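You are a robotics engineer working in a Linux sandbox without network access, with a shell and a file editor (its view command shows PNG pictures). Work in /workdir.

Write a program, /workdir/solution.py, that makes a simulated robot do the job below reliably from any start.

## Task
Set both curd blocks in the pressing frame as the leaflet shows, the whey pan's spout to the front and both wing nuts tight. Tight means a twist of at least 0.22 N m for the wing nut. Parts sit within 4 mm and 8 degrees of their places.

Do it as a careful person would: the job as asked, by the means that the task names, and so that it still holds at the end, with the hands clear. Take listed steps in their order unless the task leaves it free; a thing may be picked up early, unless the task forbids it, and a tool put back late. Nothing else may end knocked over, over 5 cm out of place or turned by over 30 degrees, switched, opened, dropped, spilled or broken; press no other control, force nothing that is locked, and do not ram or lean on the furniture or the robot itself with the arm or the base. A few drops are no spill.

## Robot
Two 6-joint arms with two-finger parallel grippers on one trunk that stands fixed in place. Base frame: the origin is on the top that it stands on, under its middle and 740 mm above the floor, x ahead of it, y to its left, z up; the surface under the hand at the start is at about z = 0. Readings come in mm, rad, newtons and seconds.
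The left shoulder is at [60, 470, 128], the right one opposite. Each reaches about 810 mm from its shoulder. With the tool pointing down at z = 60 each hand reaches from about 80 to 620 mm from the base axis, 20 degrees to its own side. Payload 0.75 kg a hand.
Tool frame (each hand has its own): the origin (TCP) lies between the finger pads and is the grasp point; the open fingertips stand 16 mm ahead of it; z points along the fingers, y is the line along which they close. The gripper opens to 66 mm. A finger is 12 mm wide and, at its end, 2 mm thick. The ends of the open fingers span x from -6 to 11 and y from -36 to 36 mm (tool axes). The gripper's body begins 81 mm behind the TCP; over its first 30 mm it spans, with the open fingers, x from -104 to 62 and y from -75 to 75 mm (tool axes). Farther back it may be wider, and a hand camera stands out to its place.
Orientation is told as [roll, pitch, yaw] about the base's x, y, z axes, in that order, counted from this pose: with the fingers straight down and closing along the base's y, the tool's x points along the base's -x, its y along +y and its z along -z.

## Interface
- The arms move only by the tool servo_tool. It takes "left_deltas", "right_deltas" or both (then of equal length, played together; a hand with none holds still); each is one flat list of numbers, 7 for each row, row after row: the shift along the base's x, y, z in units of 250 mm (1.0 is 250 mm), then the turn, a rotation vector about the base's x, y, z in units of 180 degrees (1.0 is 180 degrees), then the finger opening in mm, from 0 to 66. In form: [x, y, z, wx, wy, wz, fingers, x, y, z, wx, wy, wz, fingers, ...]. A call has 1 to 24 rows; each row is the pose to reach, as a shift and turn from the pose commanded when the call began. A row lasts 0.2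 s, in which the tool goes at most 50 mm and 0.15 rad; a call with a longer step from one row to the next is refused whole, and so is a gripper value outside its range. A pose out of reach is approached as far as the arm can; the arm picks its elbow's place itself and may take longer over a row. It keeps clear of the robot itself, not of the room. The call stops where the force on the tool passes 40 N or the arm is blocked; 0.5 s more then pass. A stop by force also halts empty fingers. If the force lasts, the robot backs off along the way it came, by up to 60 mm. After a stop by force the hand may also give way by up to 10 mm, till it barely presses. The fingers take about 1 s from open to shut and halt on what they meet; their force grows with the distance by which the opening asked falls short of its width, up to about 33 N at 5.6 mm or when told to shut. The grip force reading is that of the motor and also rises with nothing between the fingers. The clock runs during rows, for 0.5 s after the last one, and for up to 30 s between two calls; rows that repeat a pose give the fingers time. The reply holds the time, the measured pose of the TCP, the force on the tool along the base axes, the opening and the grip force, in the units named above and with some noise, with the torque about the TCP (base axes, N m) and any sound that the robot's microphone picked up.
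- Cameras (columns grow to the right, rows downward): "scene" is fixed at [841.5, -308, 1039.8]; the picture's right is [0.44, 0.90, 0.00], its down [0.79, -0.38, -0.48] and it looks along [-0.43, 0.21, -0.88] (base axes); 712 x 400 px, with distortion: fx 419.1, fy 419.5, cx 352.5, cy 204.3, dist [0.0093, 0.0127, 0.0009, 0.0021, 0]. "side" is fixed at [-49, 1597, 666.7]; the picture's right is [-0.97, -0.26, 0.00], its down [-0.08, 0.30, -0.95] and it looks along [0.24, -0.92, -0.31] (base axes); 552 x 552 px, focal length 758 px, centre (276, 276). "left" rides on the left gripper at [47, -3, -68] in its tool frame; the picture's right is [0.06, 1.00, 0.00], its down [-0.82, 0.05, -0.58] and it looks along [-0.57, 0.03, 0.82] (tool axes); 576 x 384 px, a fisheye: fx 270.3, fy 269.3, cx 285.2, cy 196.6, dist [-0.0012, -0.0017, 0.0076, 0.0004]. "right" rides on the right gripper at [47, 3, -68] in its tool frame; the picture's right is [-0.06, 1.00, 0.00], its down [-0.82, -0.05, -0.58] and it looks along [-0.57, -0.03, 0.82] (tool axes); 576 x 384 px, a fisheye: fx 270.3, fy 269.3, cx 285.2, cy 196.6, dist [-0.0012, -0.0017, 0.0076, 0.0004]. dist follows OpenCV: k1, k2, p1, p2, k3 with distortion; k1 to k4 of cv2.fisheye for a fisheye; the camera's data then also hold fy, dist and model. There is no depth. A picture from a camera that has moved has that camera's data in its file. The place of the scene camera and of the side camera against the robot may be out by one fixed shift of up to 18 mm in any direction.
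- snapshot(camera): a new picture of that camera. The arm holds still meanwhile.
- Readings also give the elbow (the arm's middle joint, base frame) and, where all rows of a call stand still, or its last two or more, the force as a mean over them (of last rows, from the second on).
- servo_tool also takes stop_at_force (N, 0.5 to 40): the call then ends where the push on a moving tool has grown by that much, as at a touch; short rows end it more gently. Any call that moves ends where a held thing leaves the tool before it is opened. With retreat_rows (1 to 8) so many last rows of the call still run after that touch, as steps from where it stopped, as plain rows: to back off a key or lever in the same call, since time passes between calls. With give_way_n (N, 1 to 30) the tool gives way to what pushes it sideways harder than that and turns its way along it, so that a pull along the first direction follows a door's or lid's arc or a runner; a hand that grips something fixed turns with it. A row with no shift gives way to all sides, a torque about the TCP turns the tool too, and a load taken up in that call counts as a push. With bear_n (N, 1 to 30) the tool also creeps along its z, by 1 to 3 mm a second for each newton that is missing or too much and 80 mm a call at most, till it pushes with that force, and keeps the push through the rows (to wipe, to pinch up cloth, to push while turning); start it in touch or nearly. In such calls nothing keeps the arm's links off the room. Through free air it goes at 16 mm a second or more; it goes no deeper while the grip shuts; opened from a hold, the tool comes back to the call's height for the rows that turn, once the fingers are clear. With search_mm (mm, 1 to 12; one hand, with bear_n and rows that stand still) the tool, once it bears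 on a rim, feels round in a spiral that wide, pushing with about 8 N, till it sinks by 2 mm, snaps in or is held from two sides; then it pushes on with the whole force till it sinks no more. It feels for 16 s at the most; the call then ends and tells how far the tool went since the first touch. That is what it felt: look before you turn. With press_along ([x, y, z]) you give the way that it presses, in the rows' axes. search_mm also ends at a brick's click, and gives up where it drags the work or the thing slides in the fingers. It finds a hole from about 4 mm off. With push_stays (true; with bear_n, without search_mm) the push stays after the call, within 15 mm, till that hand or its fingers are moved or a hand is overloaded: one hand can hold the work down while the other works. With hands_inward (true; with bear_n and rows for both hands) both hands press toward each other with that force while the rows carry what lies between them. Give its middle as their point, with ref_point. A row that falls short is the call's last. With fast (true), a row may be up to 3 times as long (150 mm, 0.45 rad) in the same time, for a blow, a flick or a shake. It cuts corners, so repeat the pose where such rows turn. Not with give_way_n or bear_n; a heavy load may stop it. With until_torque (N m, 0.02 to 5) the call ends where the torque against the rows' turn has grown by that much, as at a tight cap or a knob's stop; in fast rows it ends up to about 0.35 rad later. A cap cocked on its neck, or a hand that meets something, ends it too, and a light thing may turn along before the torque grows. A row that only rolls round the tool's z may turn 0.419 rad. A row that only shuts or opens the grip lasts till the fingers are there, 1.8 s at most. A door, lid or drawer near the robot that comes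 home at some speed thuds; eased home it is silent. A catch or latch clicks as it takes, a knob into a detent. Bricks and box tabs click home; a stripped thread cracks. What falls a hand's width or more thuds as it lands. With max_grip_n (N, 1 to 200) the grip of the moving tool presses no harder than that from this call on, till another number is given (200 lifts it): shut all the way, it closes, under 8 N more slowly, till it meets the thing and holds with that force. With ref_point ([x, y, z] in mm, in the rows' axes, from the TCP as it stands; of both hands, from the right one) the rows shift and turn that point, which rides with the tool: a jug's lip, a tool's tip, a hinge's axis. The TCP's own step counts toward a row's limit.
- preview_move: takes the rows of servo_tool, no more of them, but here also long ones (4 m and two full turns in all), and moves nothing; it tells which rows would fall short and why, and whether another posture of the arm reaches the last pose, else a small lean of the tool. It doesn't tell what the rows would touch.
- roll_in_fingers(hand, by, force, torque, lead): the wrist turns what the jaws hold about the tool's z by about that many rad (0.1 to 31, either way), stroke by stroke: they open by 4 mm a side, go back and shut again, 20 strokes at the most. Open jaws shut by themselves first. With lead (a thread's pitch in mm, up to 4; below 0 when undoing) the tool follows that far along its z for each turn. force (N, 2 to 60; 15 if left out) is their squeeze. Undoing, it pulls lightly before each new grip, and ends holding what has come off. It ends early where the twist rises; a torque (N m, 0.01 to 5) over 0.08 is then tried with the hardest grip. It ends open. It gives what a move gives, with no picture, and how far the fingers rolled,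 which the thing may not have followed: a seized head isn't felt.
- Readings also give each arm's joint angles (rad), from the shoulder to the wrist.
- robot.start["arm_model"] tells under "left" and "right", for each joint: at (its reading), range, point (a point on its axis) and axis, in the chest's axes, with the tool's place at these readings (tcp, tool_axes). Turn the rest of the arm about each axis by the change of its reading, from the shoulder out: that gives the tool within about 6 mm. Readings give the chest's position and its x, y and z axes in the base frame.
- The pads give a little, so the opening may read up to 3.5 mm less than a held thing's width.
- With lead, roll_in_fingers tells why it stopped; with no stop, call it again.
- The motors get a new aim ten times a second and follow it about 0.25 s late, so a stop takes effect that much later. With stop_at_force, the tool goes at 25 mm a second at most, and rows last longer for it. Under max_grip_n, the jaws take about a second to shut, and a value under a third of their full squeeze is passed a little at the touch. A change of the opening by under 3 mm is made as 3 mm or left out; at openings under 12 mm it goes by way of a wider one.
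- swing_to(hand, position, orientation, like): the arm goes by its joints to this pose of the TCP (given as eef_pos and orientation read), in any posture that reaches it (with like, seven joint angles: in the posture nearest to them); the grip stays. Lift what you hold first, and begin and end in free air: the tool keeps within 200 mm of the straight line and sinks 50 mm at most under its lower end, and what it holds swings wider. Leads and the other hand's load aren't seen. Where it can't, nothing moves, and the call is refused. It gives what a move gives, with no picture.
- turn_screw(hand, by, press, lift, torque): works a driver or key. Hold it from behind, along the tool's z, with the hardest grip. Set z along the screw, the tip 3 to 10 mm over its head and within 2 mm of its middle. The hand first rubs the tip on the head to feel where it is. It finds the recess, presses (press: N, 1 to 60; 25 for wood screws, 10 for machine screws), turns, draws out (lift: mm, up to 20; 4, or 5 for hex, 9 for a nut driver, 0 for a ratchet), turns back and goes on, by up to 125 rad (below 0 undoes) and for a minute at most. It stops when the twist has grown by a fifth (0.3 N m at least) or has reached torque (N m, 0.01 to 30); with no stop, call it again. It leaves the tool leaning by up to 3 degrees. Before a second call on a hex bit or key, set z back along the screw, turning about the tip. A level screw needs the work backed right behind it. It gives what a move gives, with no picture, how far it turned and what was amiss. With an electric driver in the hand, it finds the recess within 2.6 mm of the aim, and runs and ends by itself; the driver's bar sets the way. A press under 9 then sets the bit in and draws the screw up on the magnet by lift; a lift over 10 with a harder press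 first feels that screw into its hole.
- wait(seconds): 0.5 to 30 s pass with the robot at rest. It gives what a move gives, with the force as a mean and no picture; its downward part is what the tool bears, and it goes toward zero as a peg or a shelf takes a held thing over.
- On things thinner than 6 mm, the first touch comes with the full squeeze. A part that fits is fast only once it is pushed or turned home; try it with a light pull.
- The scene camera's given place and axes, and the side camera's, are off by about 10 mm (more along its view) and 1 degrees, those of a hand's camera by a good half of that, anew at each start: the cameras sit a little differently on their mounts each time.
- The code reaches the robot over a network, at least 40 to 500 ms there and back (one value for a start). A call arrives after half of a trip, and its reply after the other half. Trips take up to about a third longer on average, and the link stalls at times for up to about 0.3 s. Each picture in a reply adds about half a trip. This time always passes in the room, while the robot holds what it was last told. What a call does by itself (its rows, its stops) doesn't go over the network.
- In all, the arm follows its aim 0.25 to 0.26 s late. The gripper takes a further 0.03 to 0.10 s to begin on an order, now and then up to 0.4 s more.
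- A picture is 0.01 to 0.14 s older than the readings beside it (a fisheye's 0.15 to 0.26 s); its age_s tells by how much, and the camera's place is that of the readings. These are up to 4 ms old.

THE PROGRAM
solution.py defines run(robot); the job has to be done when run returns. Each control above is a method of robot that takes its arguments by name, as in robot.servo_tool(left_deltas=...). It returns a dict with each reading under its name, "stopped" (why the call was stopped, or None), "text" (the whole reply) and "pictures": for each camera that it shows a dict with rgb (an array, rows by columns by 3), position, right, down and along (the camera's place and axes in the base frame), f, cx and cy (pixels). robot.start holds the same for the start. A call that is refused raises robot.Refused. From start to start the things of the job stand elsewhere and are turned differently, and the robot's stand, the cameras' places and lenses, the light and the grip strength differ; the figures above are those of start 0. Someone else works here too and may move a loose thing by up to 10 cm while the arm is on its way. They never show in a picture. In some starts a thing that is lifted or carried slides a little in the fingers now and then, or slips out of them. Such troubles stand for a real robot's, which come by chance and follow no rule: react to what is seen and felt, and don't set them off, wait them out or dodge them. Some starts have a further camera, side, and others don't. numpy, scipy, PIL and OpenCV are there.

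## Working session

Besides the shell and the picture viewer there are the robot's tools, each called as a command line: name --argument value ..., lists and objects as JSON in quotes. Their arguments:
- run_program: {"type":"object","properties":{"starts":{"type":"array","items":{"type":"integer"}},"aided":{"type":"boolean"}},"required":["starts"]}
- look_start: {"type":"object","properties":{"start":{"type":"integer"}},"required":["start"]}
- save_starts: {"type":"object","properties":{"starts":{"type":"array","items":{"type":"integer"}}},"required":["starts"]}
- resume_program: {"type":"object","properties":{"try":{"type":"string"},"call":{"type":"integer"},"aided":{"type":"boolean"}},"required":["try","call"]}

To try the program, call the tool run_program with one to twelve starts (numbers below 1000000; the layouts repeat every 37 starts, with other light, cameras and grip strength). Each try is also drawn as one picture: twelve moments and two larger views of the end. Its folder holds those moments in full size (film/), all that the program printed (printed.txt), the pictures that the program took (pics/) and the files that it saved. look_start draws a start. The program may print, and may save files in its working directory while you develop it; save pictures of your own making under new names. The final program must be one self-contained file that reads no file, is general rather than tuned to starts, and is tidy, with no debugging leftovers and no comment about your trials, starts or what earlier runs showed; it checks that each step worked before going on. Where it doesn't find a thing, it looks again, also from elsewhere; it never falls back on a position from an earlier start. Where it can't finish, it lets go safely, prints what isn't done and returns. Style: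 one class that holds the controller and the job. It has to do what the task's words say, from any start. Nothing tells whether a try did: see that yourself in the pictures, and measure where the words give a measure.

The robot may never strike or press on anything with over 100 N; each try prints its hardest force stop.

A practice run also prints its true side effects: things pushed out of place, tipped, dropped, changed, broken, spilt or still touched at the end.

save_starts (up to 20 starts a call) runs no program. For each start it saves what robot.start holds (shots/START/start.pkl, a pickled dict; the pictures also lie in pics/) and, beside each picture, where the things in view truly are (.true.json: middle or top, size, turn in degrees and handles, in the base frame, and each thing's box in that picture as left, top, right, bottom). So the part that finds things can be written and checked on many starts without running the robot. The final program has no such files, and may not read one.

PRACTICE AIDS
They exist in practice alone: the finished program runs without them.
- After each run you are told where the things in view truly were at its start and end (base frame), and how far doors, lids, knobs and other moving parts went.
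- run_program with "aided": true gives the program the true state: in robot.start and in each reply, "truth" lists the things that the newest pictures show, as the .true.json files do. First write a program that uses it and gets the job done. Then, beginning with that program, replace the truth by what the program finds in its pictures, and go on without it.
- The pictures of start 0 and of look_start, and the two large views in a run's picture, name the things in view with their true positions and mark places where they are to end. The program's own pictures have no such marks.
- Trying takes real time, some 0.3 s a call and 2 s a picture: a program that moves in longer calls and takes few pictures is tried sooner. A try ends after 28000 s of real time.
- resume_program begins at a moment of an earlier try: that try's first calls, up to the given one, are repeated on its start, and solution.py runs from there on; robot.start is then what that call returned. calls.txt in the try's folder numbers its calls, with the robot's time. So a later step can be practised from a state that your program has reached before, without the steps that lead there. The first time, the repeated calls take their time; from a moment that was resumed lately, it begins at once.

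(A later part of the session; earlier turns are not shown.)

```bash
cd /workdir/src; cat 1_helpers.py 2_models.py
```

```text
"""Sets two curd blocks in the cheese pressing frame, as its leaflet shows.

The hand cameras match the outlines of the parts against solid models. One Kalman filter
holds the poses of all parts together with the errors of the arms and of the camera mounts.
Each part is taken with a grip planned against those models, lined up over its seat by sight,
lowered, let go and checked. Lengths are in mm, angles in rad.
"""
import contextlib
import itertools
from types import SimpleNamespace as Record

import cv2
import numpy as np
from scipy.spatial import ConvexHull
from scipy.spatial.transform import Rotation

# ---------------------------------------------------------------- rigid motions

X_AXIS, Y_AXIS, Z_AXIS = np.eye(3)


def pose(position=(0, 0, 0), rotation=np.eye(3)):
    result = np.eye(4)
    result[:3, :3], result[:3, 3] = rotation, position
    return result


def shift(x=0.0, y=0.0, z=0.0):
    return pose((x, y, z))


def turn(axis, angle=1.0):
    return pose(rotation=cv2.Rodrigues(np.asarray(axis, float) * angle)[0])


def inverse(frame):
    return pose(-frame[:3, 3] @ frame[:3, :3], frame[:3, :3].T)


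def carry(frame, points):
    return points @ frame[:3, :3].T + frame[:3, 3]


def nudged(frame, change):
    """The frame shifted by change[:3] and turned about its own origin by change[3:]."""
    return pose(frame[:3, 3] + change[:3], turn(change[3:])[:3, :3] @ frame[:3, :3])


def difference(goal, frame):
    """The change that nudges frame onto goal."""
    spin = Rotation.from_matrix(goal[:3, :3] @ frame[:3, :3].T).as_rotvec()
    return np.r_[goal[:3, 3] - frame[:3, 3], spin]


def steps_between(start, goal, distance, angle):
    """Poses along the straight way from start to goal, at most so far apart."""
    change = difference(goal, start)
    count = int(max(np.linalg.norm(change[:3]) / distance, np.linalg.norm(change[3:]) / angle)) + 1
    return [nudged(start, change * (k + 1) / count) for k in range(count)]


def cross_matrix(v):
    return np.array([[0, -v[2], v[1]], [v[2], 0, -v[0]], [-v[1], v[0], 0]])


def unit(v):
    return v / (np.linalg.norm(v, axis=-1, keepdims=True) + 1e-12)


def heading(frame):
    return np.arctan2(frame[1, 0] - frame[0, 1], frame[0, 0] + frame[1, 1])


def lean(frame):
    return np.arccos(np.clip(frame[2, 2], -1, 1))


def wrapped(angle, period=2 * np.pi):
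    return (angle + period / 2) % period - period / 2


# ---------------------------------------------------------------- solids

TABLE, WOOD, STEEL, BLUE, WHITE, CREAM, RED, BLACK, BRASS, SHINY, OTHER = range(11)


def bounded(points, **fields):
    middle = (points.min(0) + points.max(0)) / 2
    size = np.linalg.norm(points - middle, axis=1).max()
    return Record(points=points, middle=middle, size=size, **fields)


def hull(points, material):
    """A convex solid, with its faces as planes and its edges with the two faces at each."""
    points = np.array(points, float)
    shell = ConvexHull(points)
    ends, faces = [], []
    for i, neighbours in enumerate(shell.neighbors):
        for corner, j in enumerate(neighbours):
            if j > i and shell.equations[i, :3] @ shell.equations[j, :3] < 0.9999:
                ends.append(points[np.delete(shell.simplices[i], corner)])
                faces.append(shell.equations[[i, j]])
    return bounded(points, material=material, radius=None, ends=np.array(ends),
                   faces=np.array(faces), planes=np.unique(shell.equations.round(6), axis=0))


def box(xs, ys, zs, material, bevel=0.0):
    corners = np.array(list(itertools.product(xs, ys, zs)), float)
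    inward = np.sign(corners.mean(0) - corners) * bevel
    return hull(np.vstack([corners + inward * keep for keep in 1 - np.eye(3)]), material)


def tube(radius, zs, material, bore=0.0, at=(0, 0)):
    """An upright cylinder, hollow if it has a bore."""
    angles = np.arange(12) * np.pi / 6
    rim = at + radius * np.c_[np.cos(angles), np.sin(angles)]
    points = np.vstack([np.c_[rim, np.full(12, z)] for z in zs])
    return bounded(points, material=material, radius=radius, bore=bore, zs=zs,
                   at=np.array(at, float))


def chamfered(radius, zs, material, bevel, at=(0, 0)):
    return [tube(radius, (zs[0] + bevel, zs[1] - bevel), material, at=at),
            tube(radius - bevel, zs, material, at=at)]


def shape(solids, ragged=0.0, distinct=np.inf, **fields):
    """A body of several solids, whose upper and lower edges may be uneven by ragged. Its outline
    stands out against the background up to the height distinct."""
    points = np.vstack([solid.points for solid in solids])
    return bounded(points, solids=solids, ragged=ragged, distinct=distinct, **fields)


def circle_span(radius, start, rays):
    a, b = (rays[:, :2] ** 2).sum(1) + 1e-12, rays[:, :2] @ start
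    square = b * b - a * (start @ start - radius ** 2)
    root = np.sqrt(np.maximum(square, 0))
    return np.where(square > 0, (-b - root) / a, 1e9), np.where(square > 0, (root - b) / a, -1e9)


def ray_span(solid, eye, rays):
    """Where each ray enters and leaves the solid; it misses if it leaves first."""
    if solid.radius is None:
        slope = rays @ solid.planes[:, :3].T + 1e-12
        reach = -(solid.planes[:, :3] @ eye + solid.planes[:, 3]) / slope
        return np.where(slope < 0, reach, -1e9).max(1), np.where(slope > 0, reach, 1e9).min(1)
    caps = (np.array(solid.zs)[:, None] - eye[2]) / (rays[:, 2] + 1e-12)
    enter, leave = circle_span(solid.radius, eye[:2] - solid.at, rays)
    enter, leave = np.maximum(enter, caps.min(0)), np.minimum(leave, caps.max(0))
    if solid.bore:
        near, far = circle_span(solid.bore, eye[:2] - solid.at, rays)
        enter = np.where((near <= enter) & (enter <= far), far, enter)
    return enter, leave


def aimed_at(ball, eye, rays):
    way = ball.middle - eye
    square = way @ way - ball.size ** 2
    return np.nonzero(rays @ way > (np.sqrt(square) if square > 0 else -1e9))[0]


def cast(eye, rays, bodies):
    """For each ray the material that it meets first, and which of the (shape, pose) bodies."""
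    depth = eye[2] / np.maximum(-rays[:, 2], 1e-6)
    material, owner = np.full(len(rays), TABLE), np.full(len(rays), -1)
    for number, (form, frame) in enumerate(bodies):
        start, ways = carry(inverse(frame), eye), rays @ frame[:3, :3]
        near = aimed_at(form, start, ways)
        ways = ways[near]
        for solid in form.solids if len(near) else ():
            some = aimed_at(solid, start, ways)
            if len(some):
                enter, leave = ray_span(solid, start, ways[some])
                hit = (0 < enter) & (enter < leave) & (enter < depth[near[some]])
                which = near[some[hit]]
                depth[which], material[which], owner[which] = enter[hit], solid.material, number
    return material, owner


def silhouette(solid, eye, spacing):
    """Points on the solid's outline as seen from eye, with tangents and outward directions."""
    pieces, lines = [], []
    if solid.radius is None:
        front = solid.faces[..., :3] @ eye + solid.faces[..., 3] > 0
        edge = front[:, 0] != front[:, 1]
        lines = list(zip(solid.ends[edge], solid.faces[edge, :, :3].sum(1)))
    else:
        for radius, sign in ((solid.radius, 1), (solid.bore, -1))[:2 if solid.bore else 1]:
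            angles = np.linspace(0, 2 * np.pi, max(8, int(6.3 * radius / spacing)), False)
            out = np.c_[np.cos(angles), np.sin(angles), 0 * angles]
            for z, cap in zip(solid.zs, (-Z_AXIS, Z_AXIS)):
                points = np.r_[solid.at, z] + radius * out
                edge = (sign * ((eye - points) * out).sum(1) > 0) != ((eye - points) @ cap > 0)
                along = out[edge][:, [1, 0, 2]] * (-1, 1, 0)
                pieces.append(np.c_[points[edge], along, sign * out[edge] + cap])
        way = eye[:2] - solid.at
        for side in (-1, 1) if np.hypot(*way) > solid.radius else ():
            angle = np.arctan2(way[1], way[0]) + side * np.arccos(solid.radius / np.hypot(*way))
            out = np.array([np.cos(angle), np.sin(angle), 0])
            lines.append((np.array([(*solid.at, z) for z in solid.zs]) + solid.radius * out, out))
    for (first, last), out in lines:
        length = np.linalg.norm(last - first)
        count = int(length / spacing + 0.6)
        piece = np.empty((count, 9))
        piece[:, :3] = first + (last - first) * (np.arange(count)[:, None] + 0.5) / max(count, 1)
        piece[:, 3:6], piece[:, 6:] = (last - first) / length, out
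        pieces.append(piece)
    return np.vstack(pieces + [np.empty((0, 9))])


def solid_distance(solid, points):
    """How far the points are outside the solid; a little too small beside its corners."""
    if solid.radius is None:
        return (points @ solid.planes[:, :3].T + solid.planes[:, 3]).max(1)
    radial = np.hypot(points[:, 0] - solid.at[0], points[:, 1] - solid.at[1])
    side = np.maximum(radial - solid.radius, solid.bore - radial if solid.bore else -1e9)
    return np.maximum(side, np.maximum(solid.zs[0] - points[:, 2], points[:, 2] - solid.zs[1]))


def obstacles(bodies):
    """The solids of the (shape, pose) bodies, each with the box that holds it."""
    parts = [(solid, frame) for form, frame in bodies for solid in form.solids]
    corners = [carry(frame, solid.points) for solid, frame in parts]
    return Record(parts=[(solid, inverse(frame)) for solid, frame in parts],
                  low=np.array([points.min(0) for points in corners]) - 2,
                  high=np.array([points.max(0) for points in corners]) + 2)


def clearance(points, around, enough):
    """The least distance of the points from the obstacles around, at most enough."""
    planes = np.ascontiguousarray(points.T)
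    gaps = np.maximum(around.low - planes.max(1), planes.min(1) - around.high).max(1)
    for index in np.argsort(gaps):
        if gaps[index] >= enough:
            break
        low, high = around.low[index, :, None], around.high[index, :, None]
        near = np.maximum(low - planes, planes - high).max(0) < enough
        if near.any():
            solid, view = around.parts[index]
            enough = min(enough, solid_distance(solid, carry(view, points[near])).min())
    return enough


def skin(solids, spacing):
    """Points spread over the surfaces of the solids."""
    points = []
    for solid in solids:
        low, high = solid.points.min(0), solid.points.max(0)
        axes = [np.linspace(a, b, int((b - a) / spacing) + 2) for a, b in zip(low, high)]
        grid = np.stack(np.meshgrid(*axes), -1).reshape(-1, 3)
        depth = solid_distance(solid, grid)
        points += [grid[(depth < 0.01) & (depth > -spacing * 0.7)], solid.points]
        for first, last in solid.ends if solid.radius is None else ():
            points.append(np.linspace(first, last, int(np.linalg.norm(last - first) / spacing) + 2))
    return np.unique(np.vstack(points).round(1), axis=0)


# ---------------------------------------------------------------- the things on the table

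SIDES = (-1, 1)
STUD_Y, SHOULDER_Z, BAR_TOP, STUD_TOP = 108.0, 136.5, 154.5, 167.0
RING_Y = 48.0
WING = ((9, 2.5), (18.5, 7), (25, 17.7), (23, 24.5), (15, 25), (8, 13))

# Each part has its origin under its middle, with y along its length. Its outline repeats after
# a turn by period, which is 0 for round parts.
SHAPES = {
    'frame': shape(
        [box((-60, 60), (-135, 135), (0, 20), WOOD, 2)]
        + [tube(radius, zs, SHINY, at=(0, side * STUD_Y)) for side in SIDES
           for radius, zs in ((8, (20, SHOULDER_Z)), (4.9, (SHOULDER_Z, STUD_TOP - 1.5)),
                              (4.2, (STUD_TOP - 1.5, STUD_TOP)))]
        + [tube(3, (20, 29), SHINY, at=(a * x, b * y))
           for x, y in ((46, 60), (24, 94)) for a in SIDES for b in SIDES],
        count=1, period=np.pi),
    'leaflet': shape(
        [box((-93, 96), (-210, 210), (0, 3), WHITE),
         hull([(x, side * 210, z) for side in SIDES
               for x, z in ((-96, 2), (-93, 0), (93, 265), (96, 263))], WHITE),
         hull([(x, side * 130, z) for side in SIDES
               for x, z in ((-90, 0), (85, 245), (85, 0))], OTHER)],
        distinct=70, count=1, period=2 * np.pi),
    'pan': shape(
        [box((-39, 39), (-87, 87), (0, 4), STEEL), box((39, 41), (-89, 89), (0, 18), STEEL),
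         box((-75, -39), (-9, 9), (0, 2), STEEL)]
        + [box(xs, (side * y0, side * y1), (0, top), STEEL) for side in SIDES
           for xs, y0, y1, top in (((-39, 39), 87, 89, 18), ((-41, -39), 9, 89, 18),
                                   ((-75, -41), 9, 11, 11))],
        count=1, period=2 * np.pi),
    'bar': shape(
        [box((-18, 18), (-128, 128), (0, 18), WOOD, 1)]
        + [tube(6, (-0.05, 18.05), OTHER, at=(0, side * STUD_Y)) for side in SIDES],
        count=1, period=np.pi),
    'guide': shape(
        [tube(37, (0, 9), BLUE, 31, (0, side * RING_Y)) for side in SIDES]
        + [box((-12, 12), (-16, 16), (0, 9), BLUE), box((-15, 15), (-5.3, 5.3), (9, 30), BLUE)],
        count=1, period=np.pi),
    'mould': shape([tube(29.5, (0, 66), WHITE, 27), tube(27, (0, 4), WHITE)], count=2, period=0),
    'curd': shape(chamfered(24.5, (0, 46), CREAM, 2), count=2, period=0),
    'follower': shape([tube(25, (0, 12), BLUE)] + chamfered(9.5, (9, 36), BLUE, 1),
                      count=2, period=0),
    'spring': shape([tube(14, (4, 37.5), RED, 11)], ragged=2.0, count=2, period=0),
    'pad': shape([tube(17, (8, 18), BLACK), tube(10, (0, 8), BLACK)], count=2, period=0),
    'nut': shape(
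        [tube(radius, (0, top), BRASS, 5.5) for radius, top in ((9, 13.5), (10, 6.8), (11.1, 1.5))]
        + [hull([(x, side * y, z) for x in (-2.4, 2.4) for y, z in WING], BRASS) for side in SIDES],
        count=2, period=np.pi),
}
TABLE_TOP = ((-40, -650), (780, 650))

# How each part is handled. A grip is a point of the part, the direction along which the fingers
# close, counted from its y, and its width there. The part meets its seat's rim when it is entry
# above its place, and is let go drop above it; play is how far to the side it may then be.
ACROSS = np.pi / 2
HANDLING = {kind: Record(grips=grips, force=force, sag=sag, entry=entry, drop=drop, play=play)
            for kind, grips, force, sag, entry, drop, play in (
    ('pan', [((40, 0, 11), side * ACROSS, 2) for side in SIDES], 200, 0.010, 9, 0, 2),
    ('guide', [((0, 0, 19), 0, 10.6), ((0, 0, 19), ACROSS, 30)], 20, 0.001, 14, 0, 2),
    ('mould', [((0, 0, 50), 0, 59)], 12, 0.001, 9, 0, 1.5),
    ('curd', [((0, 0, 42), 0, 49)], 4, 0.003, 62, 31, 2.5),
    ('follower', [((0, 0, 29), 0, 19)], 15, 0.001, 16, 1.5, 2),
    ('spring', [((0, 0, 28), 0, 28)], 12, 0.001, 24, 2, 1.5),
    ('pad', [((0, 0, 13), 0, 34)], 12, 0.001, 8, 1, 1),
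    ('bar', [((0, 0, 10), ACROSS, 36)], 200, 0.004, 30.5, 1, 1),
    ('nut', [((0, 0, 10), ACROSS + side * np.pi / 8, 18.6) for side in SIDES],
     25, 0.001, 3, -1.2, 1.3))}
SKINS = {kind: skin(SHAPES[kind].solids, 8) for kind in HANDLING}

# For parts that can topple: the angles about their y at which they then rest, and the height
# and the width at which they are gripped along their y to be stood up again.
TOPPLING = {kind: Record(rests=np.radians(rests), height=height, width=width)
            for kind, rests, height, width in (
    ('mould', [90], 33, 59), ('curd', [90], 23, 49), ('follower', [123], 6, 50),
    ('spring', [90], 20, 28), ('pad', [49, 90, 180], 13, 34), ('nut', [100], 19, 49))}


def on_table(spots):
    return np.all((spots > TABLE_TOP[0]) & (spots < TABLE_TOP[1]), -1)


def squeezed_curd(opening):
    """A curd block as it looks between fingers that are so far apart."""
    angles = np.arange(32) * np.pi / 16
    oval = np.c_[np.cos(angles), np.sin(angles) * min((opening + 1) / 49, 1)]
    rims = [np.c_[radius * oval, np.full(32, z)]
            for radius, z in ((22.5, 0), (24.5, 2), (24.5, 44), (22.5, 46))]
    return shape([hull(np.vstack(rims), CREAM)], period=0)


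def resting(kind, angle):
    """The pose of a part that lies on the table at this angle, its middle over the origin."""
    frame = turn(Y_AXIS, angle) @ shift(*-SHAPES[kind].middle)
    return shift(z=-carry(frame, SHAPES[kind].points)[:, 2].min()) @ frame


def raised(angle):
    """The angle at which a toppled part is put down next: upright, or a quarter turn nearer."""
    return angle - np.sign(angle) * ACROSS if abs(angle) > 1.66 else 0.0


def toppled(frame):
    return lean(frame) > 0.4


# ---------------------------------------------------------------- the robot

SHOULDERS = {'left': (60, 470, 128), 'right': (60, -470, 128)}
JOINT_SIGNS = {'left': (-1, 1, 1, -1, 1, -1), 'right': (1, 1, 1, 1, 1, 1)}
LINKS = ((0, 0, 0), (0, 0, 0), (59.55, 0, 300), (0, 0, 300), (0, 0, 0), (0, 0, 0))
JOINT_AXES = (Z_AXIS, Y_AXIS, Y_AXIS, Z_AXIS, Y_AXIS, Z_AXIS)
WRIST_TO_TOOL = 199.8
JOINT_RANGE = np.array([(-2.6, 2.6), (-1.7, 1.2), (0.42, 3.0), (-1.3, 1.3), (0.35, 2.16),
                        (-3.0, 3.0)])
DOWNWARD = turn(Y_AXIS, np.pi)
FULL_OPENING = 66.0
FIXTURES = shape([tube(40, (0, 80), OTHER, at=(20, 0)), tube(22, (80, 900), OTHER, at=(20, 0))]
                 + [tube(radius, (0, top), OTHER, at=SHOULDERS[side][:2]) for side in SHOULDERS
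                    for radius, top in ((100, 12), (65, 170))])

# The fingers, with y counted outward from the gripping face, and the rest of the hand.
FINGER_SECTIONS = ((16, -1, 9.2, 0, 1.5), (-30, -16.6, 18.2, 4, 20.7), (-50, -25, 26, 5, 30))
FINGERS = {side: shape(
    [hull([(x, side * y, z) for z, x0, x1, y0, y1 in FINGER_SECTIONS
           for x in (x0, x1) for y in (y0, y1)], OTHER),
     box((-26, 28), (side * 1, side * 32), (-76, -44), OTHER, 4)]) for side in SIDES}
FINGER_EDGES = (((-0.8, -0.2, 15.6), (9.2, 0, 16), 1, 8),
                ((-0.8, -0.2, 15.6), (-16.6, 3.96, -30), -1, 24),
                ((9.2, 0.28, 16), (15.5, 14.6, -16.2), 1, 18))
PALM = shape([box(*spans, OTHER) for spans in (
    ((-112, -55), (-27, 27), (-145, -98)), ((-55, -30), (-20, 20), (-142, -120)),
    ((-30, 30), (-20, 20), (-145, -75)), ((-24, 24), (-77, 77), (-103, -74)),
    ((30, 70), (-14, 14), (-102, -70)), ((-36, 36), (-36, 36), (-236, -145)))])
FINGER_SKINS = {side: skin(FINGERS[side].solids, 7) for side in SIDES}
PALM_SKIN = skin(PALM.solids, 14)
LIMB = shape([box((-28, 28), (-32, 32), (-300, 0), OTHER)])
FOREARM_SKIN = skin(LIMB.solids, 28)
PAD_MIDDLE = np.array([3.5, 0, 10])
LONGEST_REACH = 596.0

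# A joint turns only once its motor's aim leads it by its sag, plus or minus its friction. These
# are the first guesses of both, the doubt about them, and the scatter from move to move.
LEADS = np.array([(0, 3), (-19, 16), (-6, 7), (0, 1.7), (0, 3.8), (0, 2)]) * 1e-3
LEAD_DOUBT = np.array([(0.5, 1.2), (7, 5), (3, 2), (0.5, 0.7), (1.5, 1.5), (0.5, 0.7)]) * 1e-3
LEAD_SCATTER = np.array([2, 3, 4, 2.5, 4, 3]) * 1e-3


def ways_to_hold(kind):
    """Poses of the tool in the part's axes, leaning about the line along which it closes."""
    grips, own = [], obstacles([(SHAPES[kind], np.eye(4))])
    for number, (point, angle, width) in enumerate(HANDLING[kind].grips):
        opening = min(width + 15, FULL_OPENING)
        hand = np.vstack([PALM_SKIN] + [FINGER_SKINS[s] + (0, s * opening / 2, 0) for s in SIDES])
        for tilt in np.radians(np.arange(-48, 49, 8)):
            tool = (shift(*point) @ turn(Z_AXIS, angle) @ turn(Y_AXIS, tilt) @ DOWNWARD
                    @ shift(*-PAD_MIDDLE))
            for rise in range(5):
                if clearance(carry(shift(z=rise) @ tool, hand), own, 2) > 0.9:
                    grips.append(Record(tool=shift(z=rise) @ tool, width=width, opening=opening,
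                                        tilt=abs(tilt), give=5 * (kind == 'curd'),
                                        cost=0.6 * abs(tilt) + 1.2 * tilt ** 2 + 0.1 * number))
                    break
    return sorted(grips, key=lambda grip: grip.cost)


def ways_to_right(kind):
    """Poses of the tool in the axes of a toppled part, from all round its y."""
    width, point = TOPPLING[kind].width, shift(z=TOPPLING[kind].height)
    return [Record(tool=point @ turn(Y_AXIS, tilt) @ DOWNWARD @ shift(*-PAD_MIDDLE - back * Z_AXIS),
                   width=width, opening=min(width + 15, FULL_OPENING), tilt=0, cost=0.1 * back,
                   give=5 * (kind == 'curd'))
            for back in (0, 2, 5) for tilt in np.radians(np.arange(-180, 180, 9))]


GRIPS = {kind: ways_to_hold(kind) for kind in HANDLING}
RIGHTING_GRIPS = {kind: ways_to_right(kind) for kind in TOPPLING}


def chain(side, joints):
    """The frame of each link, and last that of the tool."""
    frames = [pose(SHOULDERS[side])]
    for link, axis, angle in zip(LINKS, JOINT_AXES, joints):
        frames.append(frames[-1] @ pose(link) @ turn(axis, angle))
    return frames[1:] + [frames[-1] @ shift(z=WRIST_TO_TOOL)]


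def joint_twists(frames):
    """What a turn of each joint does to the tool, as columns (motion at the origin, turn)."""
    axes = np.array([frame[:3, :3] @ axis for frame, axis in zip(frames, JOINT_AXES)])
    return np.c_[np.cross([frame[:3, 3] for frame in frames[:6]], axes), axes].T


def solve_joints(side, tool):
    """The joint angles for a pose of the tool, with the arm stretched if it is out of reach."""
    wrist = tool[:3, 3] - WRIST_TO_TOOL * tool[:3, 2] - SHOULDERS[side]
    upper, fore = np.hypot(LINKS[2][0], LINKS[2][2]), LINKS[3][2]
    kink, waist = np.arctan2(LINKS[2][0], LINKS[2][2]), np.arctan2(wrist[1], wrist[0])
    bend = np.arccos(np.clip((wrist @ wrist - upper ** 2 - fore ** 2) / (2 * upper * fore), -1, 1))
    pitch = (np.arctan2(np.hypot(wrist[0], wrist[1]), wrist[2])
             - np.arctan2(fore * np.sin(bend), upper + fore * np.cos(bend)))
    rest = (turn(Z_AXIS, waist) @ turn(Y_AXIS, pitch + bend)).T @ tool
    return np.array([waist, pitch - kink, bend + kink, np.arctan2(rest[1, 2], rest[0, 2]),
                     lean(rest), np.arctan2(rest[2, 1], -rest[2, 0])])


def joint_loads(side, joints):
    """For each joint the factors on its sag and on its friction in this posture."""
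    reach = np.linalg.norm(chain(side, joints)[4][:2, 3] - SHOULDERS[side][:2])
    factors = np.ones((6, 2))
    factors[1] = (reach - 60) / 340, (reach + 120) / 520
    return factors


def nearest_posture(side, tool):
    """Joint angles for a pose of the tool, which leans outward if the arm cannot have it so."""
    for _ in range(6):
        joints = solve_joints(side, tool)
        wrist = tool[:3, 3] - WRIST_TO_TOOL * tool[:3, 2] - SHOULDERS[side]
        angle = max((np.linalg.norm(wrist) - LONGEST_REACH) / WRIST_TO_TOOL, joints[4] - 2.08)
        if angle < 0.001:
            break
        tool = nudged(tool, np.r_[0, 0, 0, unit(np.cross(tool[:3, 2], wrist)) * min(angle, 0.3)])
    return np.clip(joints, JOINT_RANGE[:, 0] + 0.05, JOINT_RANGE[:, 1] - 0.05)


def within_range(joints, margin=0.0):
    return bool(np.all((joints > JOINT_RANGE[:, 0] + margin)
                       & (joints < JOINT_RANGE[:, 1] - margin)))


# ---------------------------------------------------------------- pictures

# Material and weight, then mean and spread of log brightness, log red/green and log blue/green,
# all counted from the colour of the table.
COLOURS = (
    (TABLE, .65, (-.1, 0, 0), (.2, .026, .03)),
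    (TABLE, .25, (.12, .03, .03), (.15, .028, .03)),
    (TABLE, .1, (-.6, -.02, -.03), (.3, .035, .045)),
    (WOOD, .2, (-.6, .33, -.35), (.28, .04, .07)),
    (WOOD, .45, (.14, .29, -.2), (.2, .035, .05)),
    (WOOD, .35, (.3, .23, -.13), (.15, .055, .045)),
    (STEEL, .25, (-.6, .09, .08), (.35, .035, .04)),
    (STEEL, .75, (.08, .1, .115), (.22, .025, .027)),
    (BLUE, .6, (-.38, -.39, .62), (.3, .09, .07)),
    (BLUE, .4, (-.07, -.23, .5), (.22, .09, .08)),
    (WHITE, .2, (-.35, .11, .08), (.3, .028, .035)),
    (WHITE, .8, (.3, .11, .1), (.19, .028, .035)),
    (CREAM, .45, (.2, .14, -.04), (.25, .028, .04)),
    (CREAM, .55, (.56, .11, .11), (.14, .03, .065)),
    (RED, .7, (-.6, .97, .04), (.25, .12, .06)),
    (RED, .3, (-.45, .7, .06), (.2, .17, .06)),
    (BLACK, .4, (-1.1, .11, .12), (.35, .045, .05)),
    (BLACK, .6, (-.4, .12, .14), (.24, .026, .028)),
    (BRASS, .5, (-.97, .28, -.99), (.33, .07, .22)),
    (BRASS, .5, (-.24, .23, -.53), (.3, .065, .2)),
    (SHINY, 1, (-.35, .1, .05), (.55, .07, .1)),
)
ANY_COLOUR = 3.0
IMAGE_CIRCLE = 281
CELL = 4


def project(lens, points):
    """The fisheye's pixels for points in the camera's axes."""
    radial = np.hypot(points[..., 0], points[..., 1]) + 1e-9
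    angle = np.arctan2(radial, points[..., 2])
    square = np.minimum(angle ** 2, 2.0)
    scale = angle * (1 + square * np.polyval(lens['dist'][3::-1], square)) / radial
    return points[..., :2] * scale[..., None] * (lens['f'], lens['fy']) + (lens['cx'], lens['cy'])


def pixel_rays(lens, pixels):
    focal = np.array([lens['f'], lens['fy']])
    plane = (pixels - (lens['cx'], lens['cy'])) / focal
    for _ in range(3):
        angle = np.linalg.norm(plane, axis=-1, keepdims=True) + 1e-9
        rays = np.concatenate([plane * np.sin(angle) / angle, np.cos(angle)], -1)
        plane = plane + (pixels - project(lens, rays)) / focal
    return rays


def camera_frame(picture):
    left, _, right = np.linalg.svd(np.array([picture[k] for k in ('right', 'down', 'along')]).T)
    return pose(picture['position'], left @ right)


def colour_features(rgb):
    logs = np.log(cv2.GaussianBlur(rgb.astype(np.float32), (0, 0), 0.7) + 4)
    return np.dstack([logs.mean(2), logs[..., 0] - logs[..., 1], logs[..., 2] - logs[..., 1]])


def likelihoods(features):
    """For each material how likely each pixel's colour is."""
    result = np.zeros((OTHER + 1,) + features.shape[:2], np.float32)
    planes = np.ascontiguousarray(np.moveaxis(features, 2, 0), np.float32)
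    for material, weight, mean, spread in COLOURS:
        square = sum(np.square((plane - m) / s) for plane, m, s in zip(planes, mean, spread))
        result[material] += float(weight / np.prod(spread)) / np.square(np.square(1 + square / 5))
    result[OTHER] = ANY_COLOUR
    return result


def contrast(shot, first, second, pixels):
    """From 1 where the pixels show the first material to -1 where they show the second."""
    column, row = np.rint(np.moveaxis(pixels, -1, 0)).astype(int)
    height, width = shot.image.shape[:2]
    row, column = np.clip(row, 0, height - 1), np.clip(column, 0, width - 1)
    first, second = shot.likely[first, row, column], shot.likely[second, row, column]
    return (first - second) / (first + second + ANY_COLOUR)


def in_view(shot, pixels):
    """Which pixels lie in the picture and are not covered by the fingers."""
    column, row = (np.moveaxis(pixels, -1, 0) // CELL).astype(int)
    height, width = shot.open.shape
    return shot.open[np.clip(row, 0, height - 1), np.clip(column, 0, width - 1)]


def sharp_edges(shot, pixels, normals, by_hue):
    """How far along each normal the nearest steep change of colour lies, to a part of a pixel.
    Where by_hue is set, changes between shades of grey do not count."""
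    steps = np.arange(-3.5, 3.6, 0.5)
    where = (pixels[:, None] + normals[:, None] * steps[:, None]).astype(np.float32)
    colours = cv2.remap(shot.image, where, None, cv2.INTER_LINEAR, borderMode=cv2.BORDER_REPLICATE)
    change = colours[:, 11] - colours[:, 3]
    change = unit(change - np.outer(change @ shot.grey * by_hue, shot.grey))
    slope = ((colours[:, 2:] - colours[:, :-2]) * change[:, None]).sum(2)
    peak = slope[:, 3:10].argmax(1) + 3
    window = peak[:, None] + np.arange(-3, 4)
    slope = np.take_along_axis(slope, window, 1)
    weight = np.maximum(slope - 0.5 * slope[:, 3:4], 0) + 1e-6
    return (weight * steps[window + 1]).sum(1) / weight.sum(1)


def match_edges(shot, outline, reach):
    """Seeks, along each normal of the outline, the step from its inner to its outer material."""
    steps = np.arange(-reach - 3, reach + 4)
    where = outline.pixels[:, None] + outline.normals[:, None] * steps[:, None]
    sign = contrast(shot, outline.inner[:, None], outline.outer[:, None], where)
    band = sign[:, :-2] + sign[:, 1:-1] + sign[:, 2:]
    score, steps = (band[:, :-4] - band[:, 4:]) / 6, steps[3:-3]
    best = (score * np.exp(-0.25 * (steps / reach) ** 2)).argmax(1)
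    outline.score = score[np.arange(len(best)), best]
    rough = outline.pixels + outline.normals * steps[best, None]
    pair = np.sort([outline.inner, outline.outer], 0)
    by_hue = (pair[0] < STEEL) & (pair[1] == STEEL)
    fine = sharp_edges(shot, rough, outline.normals, by_hue)
    outline.found = rough + outline.normals * fine[:, None]
```

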